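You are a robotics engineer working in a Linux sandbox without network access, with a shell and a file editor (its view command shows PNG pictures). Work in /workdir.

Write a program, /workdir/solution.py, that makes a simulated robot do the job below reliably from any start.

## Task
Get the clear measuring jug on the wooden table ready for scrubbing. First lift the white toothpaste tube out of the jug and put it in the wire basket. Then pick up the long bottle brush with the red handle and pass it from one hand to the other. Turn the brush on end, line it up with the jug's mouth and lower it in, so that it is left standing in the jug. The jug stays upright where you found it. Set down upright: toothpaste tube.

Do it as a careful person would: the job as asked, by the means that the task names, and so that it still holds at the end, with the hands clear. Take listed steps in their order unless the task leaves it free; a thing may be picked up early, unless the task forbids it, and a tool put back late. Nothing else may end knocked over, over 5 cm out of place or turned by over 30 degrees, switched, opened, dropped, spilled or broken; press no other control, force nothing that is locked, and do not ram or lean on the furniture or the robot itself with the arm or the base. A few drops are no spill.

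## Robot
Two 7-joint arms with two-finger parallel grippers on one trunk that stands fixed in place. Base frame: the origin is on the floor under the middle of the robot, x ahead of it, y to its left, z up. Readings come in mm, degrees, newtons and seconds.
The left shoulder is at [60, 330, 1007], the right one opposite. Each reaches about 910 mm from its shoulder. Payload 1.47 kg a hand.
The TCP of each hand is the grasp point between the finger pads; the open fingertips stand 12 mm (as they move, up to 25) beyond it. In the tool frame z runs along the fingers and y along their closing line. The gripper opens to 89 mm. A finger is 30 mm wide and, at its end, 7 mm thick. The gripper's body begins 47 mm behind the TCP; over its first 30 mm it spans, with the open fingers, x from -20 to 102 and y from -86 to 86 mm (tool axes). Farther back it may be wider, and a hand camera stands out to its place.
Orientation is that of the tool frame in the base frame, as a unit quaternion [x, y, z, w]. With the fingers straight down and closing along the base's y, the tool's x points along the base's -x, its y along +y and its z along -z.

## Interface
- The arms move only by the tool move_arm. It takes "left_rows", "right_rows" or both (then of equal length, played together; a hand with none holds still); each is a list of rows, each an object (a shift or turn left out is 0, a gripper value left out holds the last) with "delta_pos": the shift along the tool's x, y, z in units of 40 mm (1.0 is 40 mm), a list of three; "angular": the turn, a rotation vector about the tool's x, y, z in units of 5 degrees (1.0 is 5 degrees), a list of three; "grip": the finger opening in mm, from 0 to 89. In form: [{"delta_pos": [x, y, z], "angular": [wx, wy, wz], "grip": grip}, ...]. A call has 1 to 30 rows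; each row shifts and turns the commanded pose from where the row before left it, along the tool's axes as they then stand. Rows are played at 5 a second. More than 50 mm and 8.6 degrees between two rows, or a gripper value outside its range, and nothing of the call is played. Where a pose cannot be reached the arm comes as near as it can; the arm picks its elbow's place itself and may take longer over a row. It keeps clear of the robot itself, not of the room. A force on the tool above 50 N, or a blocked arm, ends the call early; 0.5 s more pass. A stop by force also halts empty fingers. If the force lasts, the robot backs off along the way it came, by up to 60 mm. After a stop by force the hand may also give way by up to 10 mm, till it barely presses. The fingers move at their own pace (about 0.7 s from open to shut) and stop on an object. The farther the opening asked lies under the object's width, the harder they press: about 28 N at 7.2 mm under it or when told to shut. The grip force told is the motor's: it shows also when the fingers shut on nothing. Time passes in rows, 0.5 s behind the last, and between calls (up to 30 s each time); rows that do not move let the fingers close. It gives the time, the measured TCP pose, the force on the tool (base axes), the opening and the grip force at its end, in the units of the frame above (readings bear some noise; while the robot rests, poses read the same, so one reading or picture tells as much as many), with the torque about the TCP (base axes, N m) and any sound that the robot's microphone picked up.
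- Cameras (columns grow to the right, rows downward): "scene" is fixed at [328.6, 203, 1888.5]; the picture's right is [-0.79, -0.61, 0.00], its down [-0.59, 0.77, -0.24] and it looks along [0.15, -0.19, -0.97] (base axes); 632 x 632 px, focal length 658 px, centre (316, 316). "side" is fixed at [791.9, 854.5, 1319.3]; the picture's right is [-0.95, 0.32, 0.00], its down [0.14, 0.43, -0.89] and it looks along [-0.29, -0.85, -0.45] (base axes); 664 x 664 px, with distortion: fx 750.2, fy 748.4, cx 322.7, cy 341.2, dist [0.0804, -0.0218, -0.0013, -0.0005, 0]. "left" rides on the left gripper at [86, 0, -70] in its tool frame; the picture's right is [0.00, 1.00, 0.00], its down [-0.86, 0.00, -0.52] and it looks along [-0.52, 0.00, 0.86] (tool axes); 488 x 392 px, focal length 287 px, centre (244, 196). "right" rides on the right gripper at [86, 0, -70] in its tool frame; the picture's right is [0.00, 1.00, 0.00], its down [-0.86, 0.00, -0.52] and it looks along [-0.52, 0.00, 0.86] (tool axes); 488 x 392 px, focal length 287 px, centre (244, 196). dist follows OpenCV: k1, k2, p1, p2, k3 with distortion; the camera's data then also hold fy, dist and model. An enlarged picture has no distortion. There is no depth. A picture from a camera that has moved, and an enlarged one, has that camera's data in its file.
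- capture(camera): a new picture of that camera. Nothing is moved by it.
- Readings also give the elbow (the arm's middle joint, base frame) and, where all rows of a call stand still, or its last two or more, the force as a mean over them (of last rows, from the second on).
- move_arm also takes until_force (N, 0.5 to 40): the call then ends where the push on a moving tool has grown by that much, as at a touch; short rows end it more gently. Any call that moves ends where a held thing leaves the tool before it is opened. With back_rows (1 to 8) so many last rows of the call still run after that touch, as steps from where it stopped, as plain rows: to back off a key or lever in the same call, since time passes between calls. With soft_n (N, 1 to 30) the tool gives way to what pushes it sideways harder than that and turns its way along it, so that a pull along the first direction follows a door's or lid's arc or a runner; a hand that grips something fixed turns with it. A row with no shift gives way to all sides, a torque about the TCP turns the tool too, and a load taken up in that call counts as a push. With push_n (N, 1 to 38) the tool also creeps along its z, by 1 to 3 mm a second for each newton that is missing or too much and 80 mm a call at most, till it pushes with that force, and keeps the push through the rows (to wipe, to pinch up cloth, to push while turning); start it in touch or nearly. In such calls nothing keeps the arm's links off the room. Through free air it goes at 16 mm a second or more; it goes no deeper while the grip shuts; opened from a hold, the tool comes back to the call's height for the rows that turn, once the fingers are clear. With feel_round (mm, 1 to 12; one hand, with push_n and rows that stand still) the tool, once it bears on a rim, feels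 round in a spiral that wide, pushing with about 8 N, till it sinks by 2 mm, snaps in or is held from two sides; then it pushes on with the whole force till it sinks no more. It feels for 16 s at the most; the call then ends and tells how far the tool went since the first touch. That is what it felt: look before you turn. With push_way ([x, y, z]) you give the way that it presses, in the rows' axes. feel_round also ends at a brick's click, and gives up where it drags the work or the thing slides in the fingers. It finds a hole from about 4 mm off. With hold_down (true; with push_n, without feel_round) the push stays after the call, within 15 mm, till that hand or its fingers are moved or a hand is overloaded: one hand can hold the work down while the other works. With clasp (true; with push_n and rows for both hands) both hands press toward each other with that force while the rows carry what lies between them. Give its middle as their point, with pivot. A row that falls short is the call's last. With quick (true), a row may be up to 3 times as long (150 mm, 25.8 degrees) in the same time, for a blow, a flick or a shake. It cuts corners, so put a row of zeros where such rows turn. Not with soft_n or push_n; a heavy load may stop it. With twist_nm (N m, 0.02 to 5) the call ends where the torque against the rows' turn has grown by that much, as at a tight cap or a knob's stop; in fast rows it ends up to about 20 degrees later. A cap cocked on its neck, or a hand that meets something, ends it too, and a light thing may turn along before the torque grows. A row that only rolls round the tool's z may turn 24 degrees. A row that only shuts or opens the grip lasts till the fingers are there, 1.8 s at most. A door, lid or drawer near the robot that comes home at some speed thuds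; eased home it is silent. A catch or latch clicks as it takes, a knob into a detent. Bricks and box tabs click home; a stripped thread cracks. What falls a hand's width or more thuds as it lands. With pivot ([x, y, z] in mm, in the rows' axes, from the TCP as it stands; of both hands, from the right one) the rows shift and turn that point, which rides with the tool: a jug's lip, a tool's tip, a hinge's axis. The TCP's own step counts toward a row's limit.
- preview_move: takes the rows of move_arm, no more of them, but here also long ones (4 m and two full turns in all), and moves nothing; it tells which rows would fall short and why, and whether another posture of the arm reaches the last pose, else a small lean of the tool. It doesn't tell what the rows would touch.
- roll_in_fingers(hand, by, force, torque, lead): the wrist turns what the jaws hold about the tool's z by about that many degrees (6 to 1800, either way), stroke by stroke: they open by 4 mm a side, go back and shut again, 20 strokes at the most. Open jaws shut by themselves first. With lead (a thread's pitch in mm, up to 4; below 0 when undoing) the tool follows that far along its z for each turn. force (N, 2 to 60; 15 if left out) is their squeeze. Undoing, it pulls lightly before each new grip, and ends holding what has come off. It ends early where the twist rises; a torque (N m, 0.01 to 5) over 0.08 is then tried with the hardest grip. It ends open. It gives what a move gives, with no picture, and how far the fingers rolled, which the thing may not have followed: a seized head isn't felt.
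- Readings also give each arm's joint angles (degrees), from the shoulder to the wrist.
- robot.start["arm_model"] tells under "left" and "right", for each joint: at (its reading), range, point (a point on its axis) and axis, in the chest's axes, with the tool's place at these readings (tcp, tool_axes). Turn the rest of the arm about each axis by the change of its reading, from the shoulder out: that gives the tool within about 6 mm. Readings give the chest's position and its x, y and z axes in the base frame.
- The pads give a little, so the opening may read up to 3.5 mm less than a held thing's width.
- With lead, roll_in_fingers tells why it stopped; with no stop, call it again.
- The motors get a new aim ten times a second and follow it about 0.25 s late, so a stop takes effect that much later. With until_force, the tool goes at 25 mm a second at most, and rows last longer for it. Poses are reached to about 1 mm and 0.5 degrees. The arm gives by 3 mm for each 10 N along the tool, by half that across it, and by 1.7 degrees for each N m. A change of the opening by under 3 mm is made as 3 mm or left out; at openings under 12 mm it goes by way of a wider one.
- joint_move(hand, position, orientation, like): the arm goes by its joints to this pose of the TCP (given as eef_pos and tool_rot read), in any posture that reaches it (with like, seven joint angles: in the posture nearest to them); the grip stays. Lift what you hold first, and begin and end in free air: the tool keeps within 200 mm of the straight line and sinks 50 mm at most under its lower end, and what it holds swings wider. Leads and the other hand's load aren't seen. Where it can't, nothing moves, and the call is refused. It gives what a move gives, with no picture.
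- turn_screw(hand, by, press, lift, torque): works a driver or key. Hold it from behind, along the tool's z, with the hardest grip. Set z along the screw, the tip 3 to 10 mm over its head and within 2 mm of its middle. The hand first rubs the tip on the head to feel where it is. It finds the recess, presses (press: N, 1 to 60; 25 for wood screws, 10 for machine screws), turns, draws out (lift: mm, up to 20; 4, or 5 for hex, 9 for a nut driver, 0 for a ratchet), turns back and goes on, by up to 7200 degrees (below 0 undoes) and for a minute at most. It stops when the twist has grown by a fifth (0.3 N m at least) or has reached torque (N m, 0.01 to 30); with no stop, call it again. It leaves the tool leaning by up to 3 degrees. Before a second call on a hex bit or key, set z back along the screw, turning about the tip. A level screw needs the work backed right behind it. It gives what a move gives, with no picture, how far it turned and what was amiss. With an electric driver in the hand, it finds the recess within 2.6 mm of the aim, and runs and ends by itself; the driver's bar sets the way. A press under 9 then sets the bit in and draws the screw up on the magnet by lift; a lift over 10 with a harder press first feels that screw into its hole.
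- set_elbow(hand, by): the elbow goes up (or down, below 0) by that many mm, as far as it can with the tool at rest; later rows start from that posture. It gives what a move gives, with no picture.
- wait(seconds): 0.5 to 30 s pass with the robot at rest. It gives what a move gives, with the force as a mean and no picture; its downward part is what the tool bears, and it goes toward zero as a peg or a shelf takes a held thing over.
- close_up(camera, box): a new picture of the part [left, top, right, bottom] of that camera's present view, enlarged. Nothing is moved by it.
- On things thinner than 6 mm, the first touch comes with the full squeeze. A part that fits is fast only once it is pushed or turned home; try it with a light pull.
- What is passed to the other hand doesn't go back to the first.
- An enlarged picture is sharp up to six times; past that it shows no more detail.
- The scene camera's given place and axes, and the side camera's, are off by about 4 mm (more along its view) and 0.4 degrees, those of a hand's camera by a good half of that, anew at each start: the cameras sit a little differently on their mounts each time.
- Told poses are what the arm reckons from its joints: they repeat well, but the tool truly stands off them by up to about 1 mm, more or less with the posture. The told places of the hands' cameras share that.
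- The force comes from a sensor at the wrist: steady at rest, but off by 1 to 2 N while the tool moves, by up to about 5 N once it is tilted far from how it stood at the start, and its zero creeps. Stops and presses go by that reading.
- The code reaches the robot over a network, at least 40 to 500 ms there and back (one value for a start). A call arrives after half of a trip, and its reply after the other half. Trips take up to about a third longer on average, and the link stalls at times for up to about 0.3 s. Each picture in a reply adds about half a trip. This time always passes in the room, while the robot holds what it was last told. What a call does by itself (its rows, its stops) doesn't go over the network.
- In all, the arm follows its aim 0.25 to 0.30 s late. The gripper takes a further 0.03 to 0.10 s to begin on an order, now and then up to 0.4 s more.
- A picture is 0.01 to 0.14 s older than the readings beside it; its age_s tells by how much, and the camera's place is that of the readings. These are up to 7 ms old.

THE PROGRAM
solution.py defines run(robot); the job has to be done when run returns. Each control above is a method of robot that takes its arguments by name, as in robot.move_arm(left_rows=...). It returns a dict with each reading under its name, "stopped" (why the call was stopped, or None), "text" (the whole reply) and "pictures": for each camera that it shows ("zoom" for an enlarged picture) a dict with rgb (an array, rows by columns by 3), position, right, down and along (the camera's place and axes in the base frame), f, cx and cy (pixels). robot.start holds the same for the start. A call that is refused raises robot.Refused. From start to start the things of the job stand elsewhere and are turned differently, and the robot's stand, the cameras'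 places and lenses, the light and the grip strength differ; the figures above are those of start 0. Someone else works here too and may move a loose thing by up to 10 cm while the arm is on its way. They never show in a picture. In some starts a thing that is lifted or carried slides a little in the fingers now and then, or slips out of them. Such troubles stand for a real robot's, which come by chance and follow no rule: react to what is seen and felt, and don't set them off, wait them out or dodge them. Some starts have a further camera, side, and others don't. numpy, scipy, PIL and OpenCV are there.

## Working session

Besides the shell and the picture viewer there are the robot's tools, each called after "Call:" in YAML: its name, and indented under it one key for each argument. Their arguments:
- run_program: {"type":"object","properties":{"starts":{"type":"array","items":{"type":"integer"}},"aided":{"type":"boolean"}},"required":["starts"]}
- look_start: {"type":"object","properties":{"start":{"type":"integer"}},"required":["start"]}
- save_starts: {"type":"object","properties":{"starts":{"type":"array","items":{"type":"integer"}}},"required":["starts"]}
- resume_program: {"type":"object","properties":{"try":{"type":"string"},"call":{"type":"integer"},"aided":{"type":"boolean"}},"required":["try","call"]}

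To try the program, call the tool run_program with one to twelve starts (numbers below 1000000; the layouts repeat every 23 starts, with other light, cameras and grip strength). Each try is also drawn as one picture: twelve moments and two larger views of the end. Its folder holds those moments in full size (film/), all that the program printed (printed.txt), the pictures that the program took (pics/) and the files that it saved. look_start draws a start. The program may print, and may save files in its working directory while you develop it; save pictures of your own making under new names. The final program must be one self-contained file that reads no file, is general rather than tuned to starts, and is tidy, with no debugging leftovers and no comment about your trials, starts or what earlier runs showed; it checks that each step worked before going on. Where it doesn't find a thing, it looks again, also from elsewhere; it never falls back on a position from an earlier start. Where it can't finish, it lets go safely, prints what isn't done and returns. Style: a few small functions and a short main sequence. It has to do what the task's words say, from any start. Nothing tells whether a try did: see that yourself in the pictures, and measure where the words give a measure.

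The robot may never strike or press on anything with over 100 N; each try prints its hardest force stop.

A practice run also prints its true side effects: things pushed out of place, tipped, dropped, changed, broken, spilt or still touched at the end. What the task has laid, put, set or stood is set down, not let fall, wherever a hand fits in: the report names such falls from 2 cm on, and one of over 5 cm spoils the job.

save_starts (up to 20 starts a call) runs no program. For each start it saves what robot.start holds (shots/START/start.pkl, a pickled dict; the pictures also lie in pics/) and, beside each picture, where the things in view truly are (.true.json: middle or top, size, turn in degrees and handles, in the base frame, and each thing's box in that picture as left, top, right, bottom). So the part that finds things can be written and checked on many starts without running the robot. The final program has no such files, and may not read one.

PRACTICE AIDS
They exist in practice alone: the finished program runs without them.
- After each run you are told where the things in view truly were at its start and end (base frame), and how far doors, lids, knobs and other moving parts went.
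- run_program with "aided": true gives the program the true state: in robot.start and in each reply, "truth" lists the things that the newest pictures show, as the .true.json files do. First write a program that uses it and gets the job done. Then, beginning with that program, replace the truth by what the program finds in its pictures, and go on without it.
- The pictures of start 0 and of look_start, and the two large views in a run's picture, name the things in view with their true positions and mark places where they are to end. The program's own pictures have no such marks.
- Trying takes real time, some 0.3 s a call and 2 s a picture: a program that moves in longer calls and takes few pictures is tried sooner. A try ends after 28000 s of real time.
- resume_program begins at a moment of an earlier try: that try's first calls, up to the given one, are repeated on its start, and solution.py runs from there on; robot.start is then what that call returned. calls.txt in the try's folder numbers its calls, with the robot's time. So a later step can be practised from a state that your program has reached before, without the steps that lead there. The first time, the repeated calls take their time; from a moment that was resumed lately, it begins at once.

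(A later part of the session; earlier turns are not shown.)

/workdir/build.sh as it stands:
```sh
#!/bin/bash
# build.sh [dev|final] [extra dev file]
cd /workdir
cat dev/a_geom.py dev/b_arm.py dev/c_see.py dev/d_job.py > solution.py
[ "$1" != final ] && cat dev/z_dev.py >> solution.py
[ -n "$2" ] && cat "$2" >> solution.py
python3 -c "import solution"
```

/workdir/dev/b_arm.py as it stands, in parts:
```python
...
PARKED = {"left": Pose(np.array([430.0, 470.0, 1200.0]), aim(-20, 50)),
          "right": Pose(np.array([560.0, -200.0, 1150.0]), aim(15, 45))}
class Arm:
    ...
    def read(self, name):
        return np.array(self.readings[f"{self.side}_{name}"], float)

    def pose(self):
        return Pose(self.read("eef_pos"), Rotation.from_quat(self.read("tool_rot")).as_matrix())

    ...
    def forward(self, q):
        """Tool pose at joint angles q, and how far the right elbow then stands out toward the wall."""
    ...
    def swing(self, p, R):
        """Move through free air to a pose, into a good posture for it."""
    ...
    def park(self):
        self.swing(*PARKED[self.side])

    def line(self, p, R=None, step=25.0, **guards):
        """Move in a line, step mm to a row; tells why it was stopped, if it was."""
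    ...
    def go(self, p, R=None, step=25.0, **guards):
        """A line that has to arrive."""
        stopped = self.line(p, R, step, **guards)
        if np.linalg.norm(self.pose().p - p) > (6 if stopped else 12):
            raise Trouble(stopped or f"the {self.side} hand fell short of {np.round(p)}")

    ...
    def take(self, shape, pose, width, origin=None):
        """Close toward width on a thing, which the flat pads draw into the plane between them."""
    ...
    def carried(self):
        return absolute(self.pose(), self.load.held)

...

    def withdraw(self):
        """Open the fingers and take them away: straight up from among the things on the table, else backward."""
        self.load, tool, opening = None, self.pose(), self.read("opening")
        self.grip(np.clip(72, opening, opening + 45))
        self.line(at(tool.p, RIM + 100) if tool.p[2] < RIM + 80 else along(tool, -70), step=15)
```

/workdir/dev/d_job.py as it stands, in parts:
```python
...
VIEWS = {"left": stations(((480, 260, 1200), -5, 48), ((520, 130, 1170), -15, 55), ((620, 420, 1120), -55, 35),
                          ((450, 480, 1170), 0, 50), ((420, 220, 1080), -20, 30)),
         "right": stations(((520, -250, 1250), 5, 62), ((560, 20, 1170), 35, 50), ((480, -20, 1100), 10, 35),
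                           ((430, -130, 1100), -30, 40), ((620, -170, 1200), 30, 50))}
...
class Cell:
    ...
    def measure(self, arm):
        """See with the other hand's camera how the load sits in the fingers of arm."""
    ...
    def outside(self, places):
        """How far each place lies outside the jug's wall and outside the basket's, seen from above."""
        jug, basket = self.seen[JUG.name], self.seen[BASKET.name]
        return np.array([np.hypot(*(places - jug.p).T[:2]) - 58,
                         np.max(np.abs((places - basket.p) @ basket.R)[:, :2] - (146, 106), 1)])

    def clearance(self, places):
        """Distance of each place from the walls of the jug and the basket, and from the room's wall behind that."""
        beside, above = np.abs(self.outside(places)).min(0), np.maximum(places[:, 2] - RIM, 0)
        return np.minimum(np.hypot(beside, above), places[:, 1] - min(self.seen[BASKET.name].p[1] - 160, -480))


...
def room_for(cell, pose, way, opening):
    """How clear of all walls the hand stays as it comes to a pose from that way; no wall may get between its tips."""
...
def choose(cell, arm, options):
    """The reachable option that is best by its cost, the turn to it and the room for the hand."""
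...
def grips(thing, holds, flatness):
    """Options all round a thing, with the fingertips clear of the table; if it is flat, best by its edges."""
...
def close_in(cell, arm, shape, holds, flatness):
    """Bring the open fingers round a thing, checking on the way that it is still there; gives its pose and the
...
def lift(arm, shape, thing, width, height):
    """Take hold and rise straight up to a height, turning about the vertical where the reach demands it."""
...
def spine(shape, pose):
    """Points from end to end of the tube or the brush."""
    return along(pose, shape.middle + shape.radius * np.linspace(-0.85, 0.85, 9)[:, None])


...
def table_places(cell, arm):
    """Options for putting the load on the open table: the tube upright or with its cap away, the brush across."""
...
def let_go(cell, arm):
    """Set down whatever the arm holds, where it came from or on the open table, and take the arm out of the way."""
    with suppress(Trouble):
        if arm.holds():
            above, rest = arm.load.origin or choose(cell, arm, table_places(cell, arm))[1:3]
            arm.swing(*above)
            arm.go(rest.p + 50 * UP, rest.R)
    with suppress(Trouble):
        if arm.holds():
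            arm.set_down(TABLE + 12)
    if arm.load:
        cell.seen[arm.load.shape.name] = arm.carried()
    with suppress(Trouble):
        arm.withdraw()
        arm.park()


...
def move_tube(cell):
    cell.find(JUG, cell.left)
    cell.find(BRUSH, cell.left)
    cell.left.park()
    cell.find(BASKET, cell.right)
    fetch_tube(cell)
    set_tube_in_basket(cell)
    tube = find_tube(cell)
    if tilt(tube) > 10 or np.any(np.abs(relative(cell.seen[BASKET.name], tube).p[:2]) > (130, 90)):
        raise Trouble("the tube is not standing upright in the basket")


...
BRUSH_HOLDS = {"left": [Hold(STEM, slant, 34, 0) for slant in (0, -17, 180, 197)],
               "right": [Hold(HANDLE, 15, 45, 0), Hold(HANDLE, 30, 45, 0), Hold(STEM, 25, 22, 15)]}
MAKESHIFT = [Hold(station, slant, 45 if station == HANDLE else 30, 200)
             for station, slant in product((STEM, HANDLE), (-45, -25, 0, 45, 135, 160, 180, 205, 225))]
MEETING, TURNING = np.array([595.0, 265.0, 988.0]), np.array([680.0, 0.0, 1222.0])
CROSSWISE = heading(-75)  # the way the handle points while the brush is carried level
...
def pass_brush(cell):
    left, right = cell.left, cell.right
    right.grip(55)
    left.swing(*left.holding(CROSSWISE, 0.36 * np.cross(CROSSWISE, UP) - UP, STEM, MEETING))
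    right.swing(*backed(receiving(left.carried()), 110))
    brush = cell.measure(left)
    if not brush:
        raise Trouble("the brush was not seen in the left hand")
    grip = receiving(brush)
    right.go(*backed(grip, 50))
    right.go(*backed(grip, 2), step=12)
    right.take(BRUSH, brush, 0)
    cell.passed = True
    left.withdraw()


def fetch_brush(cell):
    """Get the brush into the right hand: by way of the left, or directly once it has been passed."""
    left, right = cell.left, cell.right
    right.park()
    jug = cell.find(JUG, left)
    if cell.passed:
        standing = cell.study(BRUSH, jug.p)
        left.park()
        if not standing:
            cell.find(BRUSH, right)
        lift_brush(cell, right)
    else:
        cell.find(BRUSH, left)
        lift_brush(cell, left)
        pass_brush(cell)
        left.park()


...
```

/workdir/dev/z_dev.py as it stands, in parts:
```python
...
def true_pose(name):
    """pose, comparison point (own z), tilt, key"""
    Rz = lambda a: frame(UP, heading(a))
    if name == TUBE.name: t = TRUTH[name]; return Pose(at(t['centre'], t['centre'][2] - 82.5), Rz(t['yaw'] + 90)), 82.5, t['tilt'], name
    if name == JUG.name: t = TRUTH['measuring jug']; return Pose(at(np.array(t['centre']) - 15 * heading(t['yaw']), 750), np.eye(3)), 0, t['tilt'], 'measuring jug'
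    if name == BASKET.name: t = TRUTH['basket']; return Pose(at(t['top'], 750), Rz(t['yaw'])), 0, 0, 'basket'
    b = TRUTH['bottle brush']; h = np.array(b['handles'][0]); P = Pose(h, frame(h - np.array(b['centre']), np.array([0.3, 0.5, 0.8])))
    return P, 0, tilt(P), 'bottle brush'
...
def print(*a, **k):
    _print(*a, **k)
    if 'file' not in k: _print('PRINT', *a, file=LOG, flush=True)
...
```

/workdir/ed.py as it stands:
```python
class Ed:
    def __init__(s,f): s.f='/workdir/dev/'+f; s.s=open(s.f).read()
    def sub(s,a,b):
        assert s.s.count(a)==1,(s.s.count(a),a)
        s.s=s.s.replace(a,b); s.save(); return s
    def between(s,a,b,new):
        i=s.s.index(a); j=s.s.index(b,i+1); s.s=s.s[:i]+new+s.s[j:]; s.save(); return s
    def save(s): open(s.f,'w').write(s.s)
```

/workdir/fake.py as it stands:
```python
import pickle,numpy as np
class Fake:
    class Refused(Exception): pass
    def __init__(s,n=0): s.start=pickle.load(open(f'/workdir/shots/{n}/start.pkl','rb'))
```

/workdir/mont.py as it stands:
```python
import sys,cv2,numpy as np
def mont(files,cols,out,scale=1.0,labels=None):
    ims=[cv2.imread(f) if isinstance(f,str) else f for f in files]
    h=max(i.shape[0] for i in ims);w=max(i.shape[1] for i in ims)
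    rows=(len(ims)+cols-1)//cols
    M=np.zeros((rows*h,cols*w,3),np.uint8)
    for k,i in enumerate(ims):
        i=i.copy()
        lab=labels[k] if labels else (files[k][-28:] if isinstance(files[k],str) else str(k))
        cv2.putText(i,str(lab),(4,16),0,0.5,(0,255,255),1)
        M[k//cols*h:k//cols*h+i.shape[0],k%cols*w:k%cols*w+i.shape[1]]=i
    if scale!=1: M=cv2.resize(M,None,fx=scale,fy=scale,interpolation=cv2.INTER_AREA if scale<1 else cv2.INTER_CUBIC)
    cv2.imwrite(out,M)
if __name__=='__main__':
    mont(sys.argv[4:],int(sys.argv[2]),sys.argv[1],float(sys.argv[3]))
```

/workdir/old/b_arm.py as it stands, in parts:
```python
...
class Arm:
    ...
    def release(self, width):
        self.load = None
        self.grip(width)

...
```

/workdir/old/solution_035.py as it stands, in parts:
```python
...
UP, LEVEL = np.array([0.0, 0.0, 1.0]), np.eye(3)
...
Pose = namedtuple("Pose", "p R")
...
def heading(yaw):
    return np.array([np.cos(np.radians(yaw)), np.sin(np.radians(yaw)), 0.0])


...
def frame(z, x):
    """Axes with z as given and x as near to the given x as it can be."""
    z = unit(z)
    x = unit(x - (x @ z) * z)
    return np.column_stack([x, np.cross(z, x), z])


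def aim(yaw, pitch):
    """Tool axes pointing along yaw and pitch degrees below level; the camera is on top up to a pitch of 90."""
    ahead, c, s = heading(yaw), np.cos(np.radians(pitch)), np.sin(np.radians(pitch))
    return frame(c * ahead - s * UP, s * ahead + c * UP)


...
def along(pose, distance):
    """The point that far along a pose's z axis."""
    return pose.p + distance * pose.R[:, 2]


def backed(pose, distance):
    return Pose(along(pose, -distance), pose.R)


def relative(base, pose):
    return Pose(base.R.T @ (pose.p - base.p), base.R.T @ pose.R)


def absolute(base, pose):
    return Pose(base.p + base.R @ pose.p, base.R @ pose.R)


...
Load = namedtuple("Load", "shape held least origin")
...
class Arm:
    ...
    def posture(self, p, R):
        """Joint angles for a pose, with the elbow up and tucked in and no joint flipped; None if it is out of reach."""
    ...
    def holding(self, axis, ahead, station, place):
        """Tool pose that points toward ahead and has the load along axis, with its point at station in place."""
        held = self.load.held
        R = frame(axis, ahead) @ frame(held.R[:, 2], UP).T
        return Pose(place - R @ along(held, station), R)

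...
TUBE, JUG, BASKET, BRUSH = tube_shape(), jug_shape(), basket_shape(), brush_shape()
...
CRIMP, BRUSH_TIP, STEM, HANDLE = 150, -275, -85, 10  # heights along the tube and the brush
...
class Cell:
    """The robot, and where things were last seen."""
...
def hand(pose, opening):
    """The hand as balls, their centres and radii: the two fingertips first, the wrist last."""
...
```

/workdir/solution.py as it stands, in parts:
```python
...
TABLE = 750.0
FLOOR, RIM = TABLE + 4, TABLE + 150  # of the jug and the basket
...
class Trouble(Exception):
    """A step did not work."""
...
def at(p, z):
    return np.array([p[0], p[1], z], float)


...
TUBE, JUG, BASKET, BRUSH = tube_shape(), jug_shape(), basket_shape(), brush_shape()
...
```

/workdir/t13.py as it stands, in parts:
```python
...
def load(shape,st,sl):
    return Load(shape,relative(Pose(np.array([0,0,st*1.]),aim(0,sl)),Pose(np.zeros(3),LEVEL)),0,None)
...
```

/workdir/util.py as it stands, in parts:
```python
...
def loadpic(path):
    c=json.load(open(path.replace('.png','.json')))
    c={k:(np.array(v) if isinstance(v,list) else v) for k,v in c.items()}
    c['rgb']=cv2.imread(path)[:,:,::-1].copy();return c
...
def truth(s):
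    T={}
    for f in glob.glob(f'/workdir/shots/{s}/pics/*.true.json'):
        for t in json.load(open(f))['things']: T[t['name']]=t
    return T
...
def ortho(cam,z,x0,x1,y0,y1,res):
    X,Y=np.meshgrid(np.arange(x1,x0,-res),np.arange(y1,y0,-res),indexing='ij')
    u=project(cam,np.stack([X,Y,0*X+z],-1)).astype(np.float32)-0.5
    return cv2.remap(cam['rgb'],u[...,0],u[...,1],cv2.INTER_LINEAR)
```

```bash
cd /workdir && cat util.py | head -50; cat > t_low.py <<'E'
import sys; sys.path.insert(0,'old')
from solution_035 import *
from fake import Fake
np.set_printoptions(precision=0,suppress=True,linewidth=200)
cell=Cell(Fake(0)); L,Rr=cell.left,cell.right
def recv(brush,pitch,sl=0.27):
    axis=brush.R[:,2]; c,s=np.cos(np.radians(pitch)),np.sin(np.radians(pitch))
    return Pose(along(brush,HANDLE),frame(c*np.cross(UP,axis)-s*UP-sl*axis,axis))
def leftpose(slant,axis,lean,place):
    thing=Pose(np.zeros(3),LEVEL); tool=Pose(along(thing,STEM),aim(0,slant))
    L.load=Load(BRUSH,relative(tool,thing),0,None)
    return L.holding(axis,np.tan(np.radians(lean))*np.cross(axis,UP)-UP,STEM,place)
for z,pitch,lean in [(988,11.3,20),(850,25,35),(850,30,30),(850,30,40),(850,35,45),(850,40,40),(835,30,40)]:
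    print('z',z,'pitch',pitch,'lean',lean)
    for slant in (0,-17,180,197):
        axis=heading(-75); place=np.array([595,265.,z]); lp=leftpose(slant,axis,lean,place)
        brush=absolute(lp,L.load.held); rp=recv(brush,pitch)
        cl,rl=hand(lp,6); cr,rr=hand(rp,55)
        d=(cdist(cl,cr)-rl[:,None]-rr).min()
        cl2,rl2=hand(lp,50); cr2,rr2=hand(rp,22); d2=(cdist(cl2,cr2)-rl2[:,None]-rr2).min()
        print('  ',slant,'gap %.0f %.0f'%(d,d2),'low L %.0f R %.0f'%((cl[:,2]-rl).min()-750,(cr[:,2]-rr).min()-750),L.posture(*lp),Rr.posture(*rp),Rr.posture(*backed(rp,110)))
E
python3 t_low.py
```

```text
import numpy as np,cv2,json,pickle,glob
from mont import mont
def loadpic(path):
    c=json.load(open(path.replace('.png','.json')))
    c={k:(np.array(v) if isinstance(v,list) else v) for k,v in c.items()}
    c['rgb']=cv2.imread(path)[:,:,::-1].copy();return c
def start(s): return pickle.load(open(f'/workdir/shots/{s}/start.pkl','rb'))
def truth(s):
    T={}
    for f in glob.glob(f'/workdir/shots/{s}/pics/*.true.json'):
        for t in json.load(open(f))['things']: T[t['name']]=t
    return T
def project(cam,P):
    d=np.asarray(P,float)-cam['position'];z=d@cam['along']
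    x=d@cam['right']/z;y=d@cam['down']/z
    if 'dist' in cam:
        k1,k2,p1,p2,k3=cam['dist'];r=x*x+y*y;s=1+r*(k1+r*(k2+r*k3))
        x,y=x*s+2*p1*x*y+p2*(r+2*x*x),y*s+p1*(r+2*y*y)+2*p2*x*y
    return np.stack([cam['cx']+cam['f']*x,cam['cy']+cam.get('fy',cam['f'])*y],-1)
def ray(cam,u,v):
    d=cam['along']+cam['right']*(u-cam['cx'])/cam['f']+cam['down']*(v-cam['cy'])/cam.get('fy',cam['f']);return d/np.linalg.norm(d)
def onz(cam,u,v,z):
    d=ray(cam,u,v);return cam['position']+d*(z-cam['position'][2])/d[2]
def ortho(cam,z,x0,x1,y0,y1,res):
    X,Y=np.meshgrid(np.arange(x1,x0,-res),np.arange(y1,y0,-res),indexing='ij')
    u=project(cam,np.stack([X,Y,0*X+z],-1)).astype(np.float32)-0.5
    return cv2.remap(cam['rgb'],u[...,0],u[...,1],cv2.INTER_LINEAR)
z 988 pitch 11.3 lean 20
   0 gap 16 29 low L 215 R 142 [  7.  31.  -4.  70.   8.  98. -72.] [ 45.  44.   8.  98.  30. -46.  69.] [ 51.  26.   5. 125.  31. -54.  76.]
   -17 gap 44 57 low L 212 R 142 [ -1.  25.  -1.  81.  21.  90. -78.] [ 45.  44.   8.  98.  30. -46.  69.] [ 51.  26.   5. 125.  31. -54.  76.]
   180 gap 48 62 low L 215 R 142 [  9.  31.  -8.  70.  10.  99. 106.] [ 45.  44.   8.  98.  30. -46.  69.] [ 51.  26.   5. 125.  31. -54.  76.]
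   197 gap 59 57 low L 212 R 142 [  1.  25.  -5.  81.  23.  90. 101.] [ 45.  44.   8.  98.  30. -46.  69.] [ 51.  26.   5. 125.  31. -54.  76.]
z 850 pitch 25 lean 35
   0 gap 17 29 low L 77 R 51 [  3.  51.  -1.  60.  11. 102. -74.] [ 44.  54.   8.  94.  30. -39.  74.] [ 49.  35.   5. 122.  29. -47.  83.]
   -17 gap 45 57 low L 75 R 51 [ -6.  45.   3.  73.  21.  92. -77.] [ 44.  54.   8.  94.  30. -39.  74.] [ 49.  35.   5. 122.  29. -47.  83.]
   180 gap 48 62 low L 77 R 51 [  5.  52.  -5.  60.  13. 102. 105.] [ 44.  54.   8.  94.  30. -39.  74.] [ 49.  35.   5. 122.  29. -47.  83.]
   197 gap 59 57 low L 75 R 51 [ -3.  45.  -1.  73.  24.  93. 101.] [ 44.  54.   8.  94.  30. -39.  74.] [ 49.  35.   5. 122.  29. -47.  83.]
z 850 pitch 30 lean 30
   0 gap 10 24 low L 77 R 57 [  4.  45.  -2.  70.  10.  94. -75.] [ 47.  51.   3.  95.  32. -31.  76.] [ 51.  31.   2. 122.  31. -37.  82.]
   -17 gap 40 51 low L 75 R 57 [ -5.  40.   2.  81.  21.  85. -80.] [ 47.  51.   3.  95.  32. -31.  76.] [ 51.  31.   2. 122.  31. -37.  82.]
   180 gap 46 58 low L 77 R 57 [  7.  46.  -7.  70.  13.  94. 104.] [ 47.  51.   3.  95.  32. -31.  76.] [ 51.  31.   2. 122.  31. -37.  82.]
   197 gap 59 58 low L 75 R 57 [-2. 40. -2. 80. 24. 86. 99.] [ 47.  51.   3.  95.  32. -31.  76.] [ 51.  31.   2. 122.  31. -37.  82.]
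z 850 pitch 30 lean 40
   0 gap 17 29 low L 78 R 57 [  1.  59.   1.  48.  11. 111. -73.] [ 47.  51.   3.  95.  32. -31.  76.] [ 51.  31.   2. 122.  31. -37.  82.]
   -17 gap 45 57 low L 76 R 57 [ -7.  51.   5.  65.  21. 100. -75.] [ 47.  51.   3.  95.  32. -31.  76.] [ 51.  31.   2. 122.  31. -37.  82.]
   180 gap 48 62 low L 78 R 57 [  3.  59.  -3.  48.  13. 112. 106.] [ 47.  51.   3.  95.  32. -31.  76.] [ 51.  31.   2. 122.  31. -37.  82.]
   197 gap 59 57 low L 76 R 57 [ -5.  51.   0.  65.  24. 100. 104.] [ 47.  51.   3.  95.  32. -31.  76.] [ 51.  31.   2. 122.  31. -37.  82.]
z 850 pitch 35 lean 45
   0 gap 17 29 low L 78 R 59 None [ 52.  49.  -4.  96.  32. -22.  82.] [ 55.  28.  -4. 120.  33. -27.  82.]
   -17 gap 45 57 low L 77 R 59 [ -8.  57.   6.  56.  21. 107. -72.] [ 52.  49.  -4.  96.  32. -22.  82.] [ 55.  28.  -4. 120.  33. -27.  82.]
   180 gap 48 62 low L 78 R 59 None [ 52.  49.  -4.  96.  32. -22.  82.] [ 55.  28.  -4. 120.  33. -27.  82.]
   197 gap 59 57 low L 77 R 59 [ -6.  57.   2.  56.  24. 108. 107.] [ 52.  49.  -4.  96.  32. -22.  82.] [ 55.  28.  -4. 120.  33. -27.  82.]
z 850 pitch 40 lean 40
   0 gap 10 24 low L 78 R 59 [  1.  59.   1.  48.  11. 111. -73.] [ 54.  47.  -9.  96.  27. -14.  90.] [ 62.  27. -13. 119.  31. -16.  87.]
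   -17 gap 40 51 low L 76 R 59 [ -7.  51.   5.  65.  21. 100. -75.] [ 54.  47.  -9.  96.  27. -14.  90.] [ 62.  27. -13. 119.  31. -16.  87.]
   180 gap 46 58 low L 78 R 59 [  3.  59.  -3.  48.  13. 112. 106.] [ 54.  47.  -9.  96.  27. -14.  90.] [ 62.  27. -13. 119.  31. -16.  87.]
   197 gap 59 58 low L 76 R 59 [ -5.  51.   0.  65.  24. 100. 104.] [ 54.  47.  -9.  96.  27. -14.  90.] [ 62.  27. -13. 119.  31. -16.  87.]
z 835 pitch 30 lean 40
   0 gap 17 29 low L 63 R 42 [  1.  60.   1.  49.  11. 109. -73.] [ 46.  53.   5.  94.  32. -33.  76.] [ 50.  34.   3. 121.  30. -39.  83.]
   -17 gap 45 57 low L 61 R 42 [ -7.  52.   5.  66.  21.  98. -75.] [ 46.  53.   5.  94.  32. -33.  76.] [ 50.  34.   3. 121.  30. -39.  83.]
   180 gap 48 62 low L 63 R 42 [  3.  60.  -3.  49.  13. 110. 106.] [ 46.  53.   5.  94.  32. -33.  76.] [ 50.  34.   3. 121.  30. -39.  83.]
   197 gap 59 57 low L 61 R 42 [ -5.  52.   1.  66.  24.  99. 103.] [ 46.  53.   5.  94.  32. -33.  76.] [ 50.  34.   3. 121.  30. -39.  83.]
```

```bash
cd /workdir && python3 - <<'E'
from util import *
ims=[]
for s in (1,13,17):
    c=loadpic(f'shots/{s}/pics/000_scene.png'); T=truth(s); jx,jy=T['measuring jug']['centre'][:2]; jy+=15
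    o=ortho(c,750,jx-450,jx+400,jy-500,jy+800,2.5).copy()
    for dx in range(-400,401,100):
        r=int((400-dx)/2.5); cv2.line(o,(0,r),(o.shape[1],r),(0,255,0),1) if dx in(-300,0,200) else None; cv2.putText(o,str(dx),(0,r),0,0.35,(255,255,0))
    for dy in range(-400,801,200):
        q=int((800-dy)/2.5); cv2.putText(o,str(dy),(q,10),0,0.35,(255,255,0)); cv2.line(o,(q,0),(q,14),(0,255,0),1)
    ims.append(o)
cv2.imwrite('o_edge.png',np.hstack(ims)[:,:,::-1])
E
```

```text
(no output)
```

View /workdir/o_edge.png

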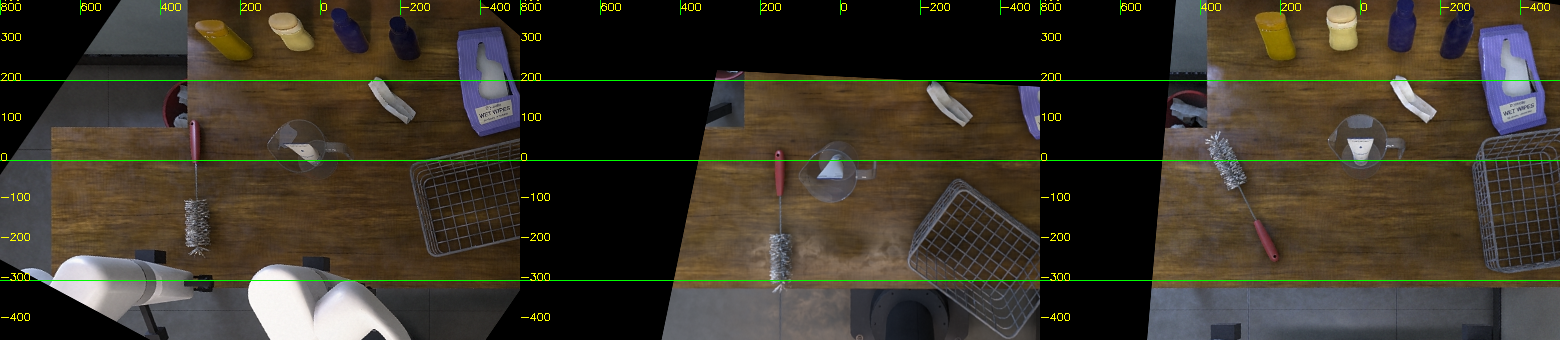

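```bash
cd /workdir && mkdir -p old/src035 && cp dev/[abcd]_*.py old/src035/ && python3 - <<'E'
from ed import Ed
Ed('b_arm.py').between('    def withdraw(self):', '        self.line(at(tool.p, RIM + 100)', '''    def release(self):
        self.load, opening = None, self.read("opening")
        self.grip(np.clip(72, opening, opening + 45))

    def withdraw(self):
        """Open the fingers and take them away: straight up from among the things on the table, else backward."""
        self.release()
        tool = self.pose()
''')
e=Ed('d_job.py')
e.between('MEETING, TURNING =', 'def fetch_brush', '''LOW, HIGH = TABLE + 105, RIM + 90  # heights for carrying the brush: just over the table, and over everything on it
TURNING = np.array([680.0, 0.0, 1222.0])


def lift_brush(cell, arm, height):
    """Lift the brush; one that lies so that only a makeshift grip fits is to be laid in an open place first."""
    brush, cost = close_in(cell, arm, BRUSH, BRUSH_HOLDS[arm.side] + MAKESHIFT, lambda station: 0)
    makeshift = cost >= MAKESHIFT[0].cost
    lift(arm, BRUSH, brush, 0, (HIGH if makeshift else height) + max(0, arm.pose().p[2] - TABLE - 40))
    if makeshift:
        arm.load = arm.load._replace(origin=None)
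        raise Trouble("the brush has to be laid down and taken anew")


def receiving(brush):
    """Pose of the right hand round the handle of a level brush."""
    axis = brush.R[:, 2]
    return Pose(along(brush, HANDLE), frame(np.cross(UP, axis) - 0.3 * axis - 0.48 * UP, axis))


def free_way(cell, arm, goal):
    """Whether the brush stays clear of the table, the walls and the things at the back on its swing to a pose."""
    way = [arm.forward(q)[0] for q in np.linspace(arm.read("joint angles"), arm.posture(*goal), 20)]
    places = np.vstack([spine(BRUSH, absolute(tool, arm.load.held)) for tool in way])
    beyond = places[:, 0].max() - cell.seen[JUG.name].p[0]
    return cell.clearance(places).min() > 50 and places[:, 2].min() > TABLE + 50 and beyond < 170


def meeting(cell):
    """Where the left hand offers the brush: well in from the table's edge, and low unless something is in the way."""
    left, right, jug = cell.left, cell.right, cell.seen[JUG.name].p
    spots = product((LOW, HIGH), (-120, -150, -180), (200, 240, 160, 280), (-80, -100, -60))
    for height, x, y, yaw in spots:
        axis = heading(yaw)
        offer = left.holding(axis, 0.7 * np.cross(axis, UP) - UP, STEM, at(jug + (x, y, 0), height))
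        grip = receiving(absolute(offer, left.load.held))
        if room_for(cell, grip, -grip.R[:, 2], 55) > 30:
            poses = (left, offer), (right, grip), (right, Pose(at(grip.p, HIGH), grip.R))
            if all(arm.posture(*pose) is not None for arm, pose in poses):
                if height == HIGH or free_way(cell, left, offer):
                    return offer
    raise Trouble("the hands find no place to meet")


def pass_brush(cell):
    left, right = cell.left, cell.right
    offer = meeting(cell)
    if offer.p[2] > RIM:
        left.go(at(left.pose().p, HIGH))
    left.swing(*offer)
    right.grip(55)
    right.swing(*backed(receiving(left.carried()), 110))
    brush = cell.measure(left)
    if not brush:
        raise Trouble("the brush was not seen in the left hand")
    grip = receiving(brush)
    right.go(*backed(grip, 50))
    right.go(*backed(grip, 2), step=12)
    right.take(BRUSH, brush, 0)
    cell.passed = True
    left.release()
    left.go(*backed(left.pose(), 70), step=15)


''')
e.sub("lift_brush(cell, right)","lift_brush(cell, right, HIGH)").sub("lift_brush(cell, left)","lift_brush(cell, left, LOW)")
E
./build.sh final
cat > t_low.py <<'E'
import sys,time
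import solution as S
from solution import *
from fake import Fake
from util import truth
from multiprocessing import Pool
np.set_printoptions(precision=0,suppress=True,linewidth=200)
def setq(arm,q):
    P=arm.forward(q)[0]; r=arm.readings
    r[arm.side+'_joint angles']=q; r[arm.side+'_eef_pos']=P.p; r[arm.side+'_tool_rot']=Rotation.from_matrix(P.R).as_quat()
def one(a):
    s,k=a; rg=np.random.default_rng(s*100+k)
    T=truth(s); cell=Cell(Fake(s)); L,R=cell.left,cell.right
    t=T['measuring jug']; cell.seen[JUG.name]=Pose(at(np.array(t['centre'])-15*heading(t['yaw']),750),LEVEL)
    t=T['basket']; cell.seen[BASKET.name]=Pose(at(t['top'],750),frame(UP,heading(t['yaw'])))
    b=T['bottle brush']; h=np.array(b['handles'][0]); d=h-np.array(b['centre']); yaw=np.degrees(np.arctan2(d[1],d[0]))
    while True:
        dy=rg.uniform(-30,30) if k else 0; sh=rg.uniform(-80,80,3)*(k>0)
        br=Pose(at(h+sh,TABLE+12),frame(UP,heading(yaw+180+dy))@aim(180,4.5))
        if not k or (cell.outside(spine(BRUSH,br)).min()>30 and along(br,STEM)[0]>cell.seen[JUG.name].p[0]-300): break
    setq(R,R.posture(*PARKED['right'])); setq(L,L.posture(*VIEWS['left'][0]))
    o=choose(cell,L,grips(br,BRUSH_HOLDS['left']+MAKESHIFT,lambda s:0))
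    if o.cost>=200: return a,'makeshift'
    L.load=Load(BRUSH,relative(o.pose,br),0,None)
    setq(L,L.posture(at(o.pose.p,LOW),o.pose.R))
    t0=time.time()
    try: m=meeting(cell)
    except Trouble as e: return a,str(e)
    B=absolute(m,L.load.held)
    return a,'%s'%('HIGH' if m.p[2]>RIM else 'low'),'from',(along(br,STEM)-cell.seen[JUG.name].p)[:2],'%.0f'%(yaw+dy),'to',(along(B,STEM)-cell.seen[JUG.name].p)[:2],'%.0f'%np.degrees(np.arctan2(B.R[1,2],B.R[0,2])),'dq7 %.0f'%(L.posture(*m)-L.read('joint angles'))[6],'%.1fs'%(time.time()-t0)
if __name__=='__main__':
    K=int(sys.argv[1])
    with Pool(6) as p: res=p.map(one,[(s,k) for k in range(K) for s in range(23)])
    for r in res:
        if r[0][1]==0 or r[1]!='low': print(*r)
    import collections; print(collections.Counter(r[1] for r in res))
E
nproc; OMP_NUM_THREADS=1 python3 t_low.py 1
```

```text
2
(0, 0) low from [-147.  112.] -76 to [-150.  200.] -100 dq7 -36 8.6s
(1, 0) low from [-44. 295.] 4 to [-120.  240.] -80 dq7 -80 3.3s
(2, 0) low from [-220.   10.] -99 to [-120.  200.] -100 dq7 -28 2.0s
(3, 0) HIGH from [-96. 214.] 152 to [-150.  200.] -60 dq7 149 29.0s
(4, 0) low from [-219.   87.] -81 to [-180.  200.] -80 dq7 -18 4.2s
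(5, 0) HIGH from [-145.  126.] -8 to [-180.  200.] -60 dq7 -57 20.5s
(6, 0) low from [-203.   13.] -60 to [-120.  200.] -100 dq7 -65 2.2s
(7, 0) HIGH from [-156.  121.] 80 to [-150.  200.] -60 dq7 -144 22.7s
(8, 0) low from [-250.  280.] 79 to [-120.  240.] -80 dq7 -151 1.5s
(9, 0) low from [-161.   92.] -93 to [-180.  200.] -80 dq7 -5 4.4s
(10, 0) HIGH from [-261.  109.] 84 to [-150.  200.] -60 dq7 204 24.9s
(11, 0) low from [-225.  199.] -133 to [-120.  200.] -80 dq7 43 1.4s
(12, 0) HIGH from [-155.   77.] 91 to [-150.  200.] -60 dq7 196 25.1s
(13, 0) low from [-111.  142.] 2 to [-150.  280.] -80 dq7 -95 10.7s
(14, 0) low from [-173.   77.] -97 to [-120.  200.] -100 dq7 -21 2.2s
(15, 0) low from [-74. 229.] 168 to [-120.  240.] -100 dq7 92 3.5s
(16, 0) low from [-113.  295.] -101 to [-120.  240.] -80 dq7 21 2.5s
(17, 0) low from [-128.  270.] -155 to [-150.  280.] -60 dq7 87 4.4s
(18, 0) low from [-145.  207.] -101 to [-120.  200.] -100 dq7 -2 2.0s
(19, 0) low from [-229.   51.] -103 to [-120.  200.] -100 dq7 -20 2.0s
(20, 0) low from [-173.  305.] -100 to [-150.  280.] -60 dq7 34 3.4s
(21, 0) low from [-183.  275.] 44 to [-180.  200.] -80 dq7 -114 3.3s
(22, 0) HIGH from [-110.  193.] 155 to [-180.  200.] -60 dq7 145 8.2s
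Counter({'low': 17, 'HIGH': 6})
```

```bash
cd /workdir && python3 - <<'E'
from ed import Ed
e=Ed('d_job.py')
e.between('def free_way(', '    right.grip(55)', '''def meeting(cell):
    """Where the left hand offers the brush: low over the table, well in from its edge and in the right hand's reach."""
    left, right, jug = cell.left, cell.right, cell.seen[JUG.name].p
    for x, y, yaw in product((-140, -170, -200), (200, 240, 160, 280), (-85, -100, -65)):
        offer = left.holding(heading(yaw), 0.7 * heading(yaw - 90) - UP, STEM, at(jug + (x, y, 0), LOW))
        grip = receiving(absolute(offer, left.load.held))
        poses = (left, offer), (right, grip), (right, raised(grip))
        if room_for(cell, grip, -grip.R[:, 2], 55) > 30 and all(arm.posture(*pose) is not None for arm, pose in poses):
            return offer
    raise Trouble("the hands find no place to meet")


def free_way(cell, arm, route):
    """Whether the brush stays clear of the table, of all walls and of the things at the back along a route."""
    stops = [arm.read("joint angles")] + [arm.posture(*pose) for pose in route]
    if any(q is None for q in stops):
        return False
    tools = [arm.forward(q)[0] for q in np.vstack(np.linspace(stops[:-1], stops[1:], 25))]
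    places = np.vstack([spine(BRUSH, absolute(tool, arm.load.held)) for tool in tools])
    beyond = places[:, 0].max() - cell.seen[JUG.name].p[0]
    return cell.clearance(places).min() > 50 and places[:, 2].min() > TABLE + 50 and beyond < 170


def carry_brush(cell, arm, goal):
    """Take the brush to a pose: low, directly or turning it well away from the jug, and only otherwise over the jug."""
    tool, aside = arm.pose(), at(cell.seen[JUG.name].p + (-140, 290, 0), LOW)
    low = [goal], [Pose(aside, tool.R), goal], [Pose(aside, tool.R), Pose(aside, goal.R), goal]
    for pose in next((route for route in low if free_way(cell, arm, route)), [raised(tool), raised(goal), goal]):
        arm.swing(*pose)


def pass_brush(cell):
    left, right = cell.left, cell.right
    carry_brush(cell, left, meeting(cell))
''')
e.sub('def receiving(brush):','''def raised(pose):
    return Pose(at(pose.p, HIGH), pose.R)


def receiving(brush):''')
e.sub('''        left.park()


def turn_on_end''','''        left.park()
        right.go(*raised(right.pose()))


def turn_on_end''')
s=open('t_low.py').read()
a=s.index("    B=absolute(m"); b=s.index("if __name__")
s=s[:a]+'''    B=absolute(m,L.load.held); legs=[]; L.swing=lambda p,R: legs.append(p); carry_brush(cell,L,m)
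    return a,'%s'%('HIGH' if legs[0][2]>RIM else 'low%d'%len(legs)),'from',(along(br,STEM)-cell.seen[JUG.name].p)[:2],'%.0f'%(yaw+dy),'to',(along(B,STEM)-cell.seen[JUG.name].p)[:2],'%.0f'%np.degrees(np.arctan2(B.R[1,2],B.R[0,2])),'dq7 %.0f'%(L.posture(*m)-L.read('joint angles'))[6],'%.1fs'%(time.time()-t0)
'''+s[b:]
s=s.replace("Pool(6)","Pool(2)").replace("r[1]!='low'","r[1][:3]!='low'")
open('t_low.py','w').write(s)
E
./build.sh final; OMP_NUM_THREADS=1 python3 t_low.py 6
```

```text
(0, 0) HIGH from [-147.  112.] -76 to [-140.  200.] -85 dq7 -24 0.8s
(1, 0) low2 from [-44. 295.] 4 to [-140.  200.] -85 dq7 -81 0.5s
(2, 0) low1 from [-220.   10.] -99 to [-140.  200.] -85 dq7 -15 0.4s
(3, 0) HIGH from [-96. 214.] 152 to [-140.  200.] -85 dq7 125 0.9s
(4, 0) low1 from [-219.   87.] -81 to [-170.  200.] -85 dq7 -22 1.0s
(5, 0) HIGH from [-145.  126.] -8 to [-170.  200.] -85 dq7 -85 1.5s
(6, 0) HIGH from [-203.   13.] -60 to [-140.  200.] -85 dq7 -52 0.8s
(7, 0) HIGH from [-156.  121.] 80 to [-140.  200.] -85 dq7 -168 0.9s
(8, 0) HIGH from [-250.  280.] 79 to [-140.  200.] -85 dq7 -152 0.7s
(9, 0) low1 from [-161.   92.] -93 to [-170.  200.] -85 dq7 -9 1.1s
(10, 0) HIGH from [-261.  109.] 84 to [-140.  200.] -85 dq7 180 0.8s
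(11, 0) low1 from [-225.  199.] -133 to [-140.  200.] -85 dq7 37 0.4s
(12, 0) HIGH from [-155.   77.] 91 to [-140.  200.] -85 dq7 172 0.8s
(13, 0) low2 from [-111.  142.] 2 to [-140.  200.] -85 dq7 -92 0.5s
(14, 0) low1 from [-173.   77.] -97 to [-140.  200.] -85 dq7 -8 0.4s
(15, 0) low2 from [-74. 229.] 168 to [-140.  200.] -85 dq7 108 0.6s
(16, 0) low1 from [-113.  295.] -101 to [-140.  200.] -85 dq7 20 0.4s
(17, 0) low1 from [-128.  270.] -155 to [-170.  200.] -65 dq7 89 1.3s
(18, 0) low1 from [-145.  207.] -101 to [-140.  200.] -85 dq7 11 0.4s
(19, 0) low1 from [-229.   51.] -103 to [-140.  200.] -85 dq7 -7 0.4s
(20, 0) low1 from [-173.  305.] -100 to [-170.  200.] -65 dq7 35 1.1s
(21, 0) low1 from [-183.  275.] 44 to [-170.  200.] -85 dq7 -118 1.2s
(22, 0) HIGH from [-110.  193.] 155 to [-170.  200.] -85 dq7 120 1.6s
(6, 1) HIGH from [-212.    5.] -37 to [-140.  200.] -85 dq7 -73 0.9s
(7, 1) HIGH from [-141.  175.] 106 to [-140.  200.] -85 dq7 169 0.8s
(8, 1) HIGH from [-206.  257.] 105 to [-140.  200.] -85 dq7 177 0.7s
(9, 1) HIGH from [-111.   67.] -79 to [-140.  280.] -65 dq7 -1 1.2s
(10, 1) HIGH from [-277.  108.] 100 to [-140.  200.] -85 dq7 163 0.9s
(12, 1) HIGH from [-208.   38.] 87 to [-140.  200.] -85 dq7 170 0.9s
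(13, 1) HIGH from [-45. 132.] -27 to [-140.  200.] -85 dq7 -51 0.8s
(15, 1) HIGH from [ -8. 181.] 148 to [-140.  200.] -85 dq7 125 0.9s
(3, 2) HIGH from [-55. 315.] 167 to [-140.  200.] -85 dq7 118 0.9s
(6, 2) HIGH from [-122.   73.] -73 to [-140.  200.] -85 dq7 -18 0.8s
(7, 2) HIGH from [-236.  146.] 57 to [-140.  200.] -85 dq7 -143 0.9s
(8, 2) HIGH from [-221.  218.] 109 to [-140.  200.] -85 dq7 168 0.9s
(10, 2) HIGH from [-295.  150.] 77 to [-140.  200.] -85 dq7 -166 0.8s
(12, 2) HIGH from [-219.   16.] 63 to [-140.  200.] -85 dq7 -165 0.9s
(13, 2) HIGH from [-82.  98.] 2 to [-140.  200.] -85 dq7 -81 0.8s
(22, 2) HIGH from [-66. 174.] 167 to [-170.  200.] -85 dq7 106 1.6s
(2, 3) HIGH from [-270.  -56.] -82 to [-140.  200.] -85 dq7 -41 0.9s
(3, 3) HIGH from [-125.  243.] 135 to [-140.  200.] -85 dq7 147 0.9s
(7, 3) HIGH from [-115.  121.] 77 to [-140.  200.] -85 dq7 -165 1.0s
(8, 3) HIGH from [-244.  262.] 81 to [-140.  200.] -85 dq7 -157 0.8s
(9, 3) HIGH from [-99.  97.] -115 to [-170.  200.] -65 dq7 36 1.5s
(10, 3) HIGH from [-203.   84.] 100 to [-140.  200.] -85 dq7 163 0.9s
(12, 3) HIGH from [-177.   87.] 64 to [-140.  200.] -85 dq7 -157 1.1s
(13, 3) HIGH from [-167.   62.] 11 to [-140.  200.] -85 dq7 -118 0.9s
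(22, 3) HIGH from [-91. 194.] 152 to [-170.  200.] -85 dq7 123 1.7s
(0, 4) HIGH from [-180.  171.] -50 to [-140.  200.] -85 dq7 -43 0.9s
(3, 4) HIGH from [-30. 200.] 156 to [-140.  200.] -85 dq7 119 0.9s
(7, 4) HIGH from [-107.  152.] 73 to [-140.  200.] -85 dq7 -158 1.0s
(8, 4) HIGH from [-188.  355.] 99 to [-140.  200.] -85 dq7 194 1.0s
(10, 4) HIGH from [-229.  136.] 71 to [-140.  200.] -85 dq7 -160 0.8s
(12, 4) HIGH from [-194.  134.] 102 to [-140.  200.] -85 dq7 168 1.0s
(1, 5) HIGH from [ 37. 218.] 12 to [-140.  200.] -85 dq7 -104 0.8s
(3, 5) HIGH from [-59. 223.] 165 to [-140.  200.] -85 dq7 112 0.9s
(6, 5) HIGH from [-118.   40.] -83 to [-140.  200.] -85 dq7 -8 0.9s
(7, 5) HIGH from [-226.  146.] 78 to [-140.  200.] -85 dq7 -163 0.9s
(8, 5) HIGH from [-147.  308.] 109 to [-140.  200.] -85 dq7 179 0.9s
(10, 5) HIGH from [-227.   86.] 59 to [-140.  200.] -85 dq7 -154 0.8s
(12, 5) HIGH from [-188.  124.] 109 to [-140.  200.] -85 dq7 159 0.9s
(13, 5) HIGH from [-147.  112.] -8 to [-140.  200.] -85 dq7 -83 0.7s
(22, 5) HIGH from [-79. 187.] 152 to [-170.  200.] -85 dq7 123 1.6s
Counter({'low1': 70, 'HIGH': 49, 'low2': 19})
```

```bash
cd /workdir && python3 - <<'E'
from ed import Ed
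e=Ed('d_job.py')
e.sub('''    low = [goal], [Pose(aside, tool.R), goal], [Pose(aside, tool.R), Pose(aside, goal.R), goal]
''','''    turned = arm.holding(absolute(goal, arm.load.held).R[:, 2], -UP, STEM, aside)
    low = [goal], [turned, goal], [Pose(aside, tool.R), turned, goal]
''').sub("cell.clearance(places).min() > 50 and","cell.clearance(places).min() > 42 and")
E
./build.sh final; OMP_NUM_THREADS=1 python3 t_low.py 6
```

```text
(0, 0) low1 from [-147.  112.] -76 to [-140.  200.] -85 dq7 -24 0.4s
(1, 0) low1 from [-44. 295.] 4 to [-140.  200.] -85 dq7 -81 0.4s
(2, 0) low1 from [-220.   10.] -99 to [-140.  200.] -85 dq7 -15 0.4s
(3, 0) low2 from [-96. 214.] 152 to [-140.  200.] -85 dq7 125 0.6s
(4, 0) low1 from [-219.   87.] -81 to [-170.  200.] -85 dq7 -22 1.1s
(5, 0) low2 from [-145.  126.] -8 to [-170.  200.] -85 dq7 -85 1.4s
(6, 0) low1 from [-203.   13.] -60 to [-140.  200.] -85 dq7 -52 0.5s
(7, 0) low2 from [-156.  121.] 80 to [-140.  200.] -85 dq7 -168 0.7s
(8, 0) low1 from [-250.  280.] 79 to [-140.  200.] -85 dq7 -152 0.4s
(9, 0) low1 from [-161.   92.] -93 to [-170.  200.] -85 dq7 -9 1.1s
(10, 0) low3 from [-261.  109.] 84 to [-140.  200.] -85 dq7 180 0.8s
(11, 0) low1 from [-225.  199.] -133 to [-140.  200.] -85 dq7 37 0.5s
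(12, 0) low3 from [-155.   77.] 91 to [-140.  200.] -85 dq7 172 0.9s
(13, 0) low2 from [-111.  142.] 2 to [-140.  200.] -85 dq7 -92 0.6s
(14, 0) low1 from [-173.   77.] -97 to [-140.  200.] -85 dq7 -8 0.5s
(15, 0) low2 from [-74. 229.] 168 to [-140.  200.] -85 dq7 108 0.7s
(16, 0) low1 from [-113.  295.] -101 to [-140.  200.] -85 dq7 20 0.4s
(17, 0) low1 from [-128.  270.] -155 to [-170.  200.] -65 dq7 89 1.3s
(18, 0) low1 from [-145.  207.] -101 to [-140.  200.] -85 dq7 11 0.4s
(19, 0) low1 from [-229.   51.] -103 to [-140.  200.] -85 dq7 -7 0.4s
(20, 0) low1 from [-173.  305.] -100 to [-170.  200.] -65 dq7 35 1.1s
(21, 0) low1 from [-183.  275.] 44 to [-170.  200.] -85 dq7 -118 1.2s
(22, 0) low2 from [-110.  193.] 155 to [-170.  200.] -85 dq7 120 1.4s
(6, 1) HIGH from [-212.    5.] -37 to [-140.  200.] -85 dq7 -73 0.9s
(7, 1) HIGH from [-141.  175.] 106 to [-140.  200.] -85 dq7 169 0.9s
(9, 1) HIGH from [-111.   67.] -79 to [-140.  280.] -65 dq7 -1 1.3s
(13, 1) HIGH from [-45. 132.] -27 to [-140.  200.] -85 dq7 -51 0.8s
(6, 2) HIGH from [-122.   73.] -73 to [-140.  200.] -85 dq7 -18 0.8s
(2, 3) HIGH from [-270.  -56.] -82 to [-140.  200.] -85 dq7 -41 0.9s
(13, 3) HIGH from [-167.   62.] 11 to [-140.  200.] -85 dq7 -118 0.8s
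(1, 5) HIGH from [ 37. 218.] 12 to [-140.  200.] -85 dq7 -104 0.8s
(6, 5) HIGH from [-118.   40.] -83 to [-140.  200.] -85 dq7 -8 0.7s
(13, 5) HIGH from [-147.  112.] -8 to [-140.  200.] -85 dq7 -83 0.7s
Counter({'low1': 81, 'low2': 40, 'HIGH': 10, 'low3': 7})
```

```bash
cd /workdir && cp old/src035/b_arm.py dev/b_arm.py && grep -n "origin" dev/b_arm.py dev/d_job.py && python3 - <<'E'
from ed import Ed
e=Ed('d_job.py')
e.sub('''    left.release()
    left.go(*backed(left.pose(), 70), step=15)
''','''    left.withdraw()
''')
e.sub('''            above, rest = arm.load.origin or choose(cell, arm, table_places(cell, arm))[1:3]
''','''            lowest = spine(arm.load.shape, arm.carried())[:, 2].min()
            arm.go(arm.pose().p + max(0, RIM + 30 - lowest) * UP)
            above, rest = arm.load.origin or choose(cell, arm, table_places(cell, arm))[1:3]
''')
e.sub('''    makeshift = cost >= MAKESHIFT[0].cost
    lift(arm, BRUSH, brush, 0, (HIGH if makeshift else height) + max(0, arm.pose().p[2] - TABLE - 40))
    if makeshift:
        arm.load = arm.load._replace(origin=None)
''','''    lift(arm, BRUSH, brush, 0, arm.pose().p[2] + rise)
    arm.load = arm.load._replace(origin=None)
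    if cost >= MAKESHIFT[0].cost:
''').sub("def lift_brush(cell, arm, height):","def lift_brush(cell, arm, rise):").sub("lift_brush(cell, right, HIGH)","lift_brush(cell, right, 210)").sub("lift_brush(cell, left, LOW)","lift_brush(cell, left, 75)")
E
./build.sh dev; sed -n '/^BRUSH_HOLDS/,/^def turn_on_end/p' dev/d_job.py
```

```text
dev/b_arm.py:5:# origin: the tool poses above and at the place it was lifted from, if it was lifted.
dev/b_arm.py:6:Load = namedtuple("Load", "shape held least origin")
dev/b_arm.py:120:    def take(self, shape, pose, width, origin=None):
dev/b_arm.py:127:        self.load = Load(shape, Pose(held.p * flat, frame(held.R[:, 2] * flat, held.R[:, 0])), least, origin)
dev/d_job.py:9:# height of the origin, axes, and the leeway in height and about x, y and z.
dev/d_job.py:242:            above, rest = arm.load.origin or choose(cell, arm, table_places(cell, arm))[1:3]
dev/d_job.py:292:        arm.load = arm.load._replace(origin=None)
dev/d_job.py:357:        arm.load = arm.load._replace(origin=None)
BRUSH_HOLDS = {"left": [Hold(STEM, slant, 34, 0) for slant in (0, -17, 180, 197)],
               "right": [Hold(HANDLE, 15, 45, 0), Hold(HANDLE, 30, 45, 0), Hold(STEM, 25, 22, 15)]}
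MAKESHIFT = [Hold(station, slant, 45 if station == HANDLE else 30, 200)
             for station, slant in product((STEM, HANDLE), (-45, -25, 0, 45, 135, 160, 180, 205, 225))]
LOW, HIGH = TABLE + 105, RIM + 90  # heights for carrying the brush: just over the table, and over everything on it
TURNING = np.array([680.0, 0.0, 1222.0])


def lift_brush(cell, arm, rise):
    """Lift the brush; one that lies so that only a makeshift grip fits is to be laid in an open place first."""
    brush, cost = close_in(cell, arm, BRUSH, BRUSH_HOLDS[arm.side] + MAKESHIFT, lambda station: 0)
    lift(arm, BRUSH, brush, 0, arm.pose().p[2] + rise)
    arm.load = arm.load._replace(origin=None)
    if cost >= MAKESHIFT[0].cost:
        raise Trouble("the brush has to be laid down and taken anew")


def raised(pose):
    return Pose(at(pose.p, HIGH), pose.R)


def receiving(brush):
    """Pose of the right hand round the handle of a level brush."""
    axis = brush.R[:, 2]
    return Pose(along(brush, HANDLE), frame(np.cross(UP, axis) - 0.3 * axis - 0.48 * UP, axis))


def meeting(cell):
    """Where the left hand offers the brush: low over the table, well in from its edge and in the right hand's reach."""
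    left, right, jug = cell.left, cell.right, cell.seen[JUG.name].p
    for x, y, yaw in product((-140, -170, -200), (200, 240, 160, 280), (-85, -100, -65)):
        offer = left.holding(heading(yaw), 0.7 * heading(yaw - 90) - UP, STEM, at(jug + (x, y, 0), LOW))
        grip = receiving(absolute(offer, left.load.held))
        poses = (left, offer), (right, grip), (right, raised(grip))
        if room_for(cell, grip, -grip.R[:, 2], 55) > 30 and all(arm.posture(*pose) is not None for arm, pose in poses):
            return offer
    raise Trouble("the hands find no place to meet")


def free_way(cell, arm, route):
    """Whether the brush stays clear of the table, of all walls and of the things at the back along a route."""
    stops = [arm.read("joint angles")] + [arm.posture(*pose) for pose in route]
    if any(q is None for q in stops):
        return False
    tools = [arm.forward(q)[0] for q in np.vstack(np.linspace(stops[:-1], stops[1:], 25))]
    places = np.vstack([spine(BRUSH, absolute(tool, arm.load.held)) for tool in tools])
    beyond = places[:, 0].max() - cell.seen[JUG.name].p[0]
    return cell.clearance(places).min() > 42 and places[:, 2].min() > TABLE + 50 and beyond < 170


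def carry_brush(cell, arm, goal):
    """Take the brush to a pose: low, directly or turning it well away from the jug, and only otherwise over the jug."""
    tool, aside = arm.pose(), at(cell.seen[JUG.name].p + (-140, 290, 0), LOW)
    turned = arm.holding(absolute(goal, arm.load.held).R[:, 2], -UP, STEM, aside)
    low = [goal], [turned, goal], [Pose(aside, tool.R), turned, goal]
    for pose in next((route for route in low if free_way(cell, arm, route)), [raised(tool), raised(goal), goal]):
        arm.swing(*pose)


def pass_brush(cell):
    left, right = cell.left, cell.right
    carry_brush(cell, left, meeting(cell))
    right.grip(55)
    right.swing(*backed(receiving(left.carried()), 110))
    brush = cell.measure(left)
    if not brush:
        raise Trouble("the brush was not seen in the left hand")
    grip = receiving(brush)
    right.go(*backed(grip, 50))
    right.go(*backed(grip, 2), step=12)
    right.take(BRUSH, brush, 0)
    cell.passed = True
    left.withdraw()


def fetch_brush(cell):
    """Get the brush into the right hand: by way of the left, or directly once it has been passed."""
    left, right = cell.left, cell.right
    right.park()
    jug = cell.find(JUG, left)
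    if cell.passed:
        standing = cell.study(BRUSH, jug.p)
        left.park()
        if not standing:
            cell.find(BRUSH, right)
        lift_brush(cell, right, 210)
    else:
        cell.find(BRUSH, left)
        lift_brush(cell, left, 75)
        pass_brush(cell)
        left.park()
        right.go(*raised(right.pose()))


def turn_on_end(arm):
```

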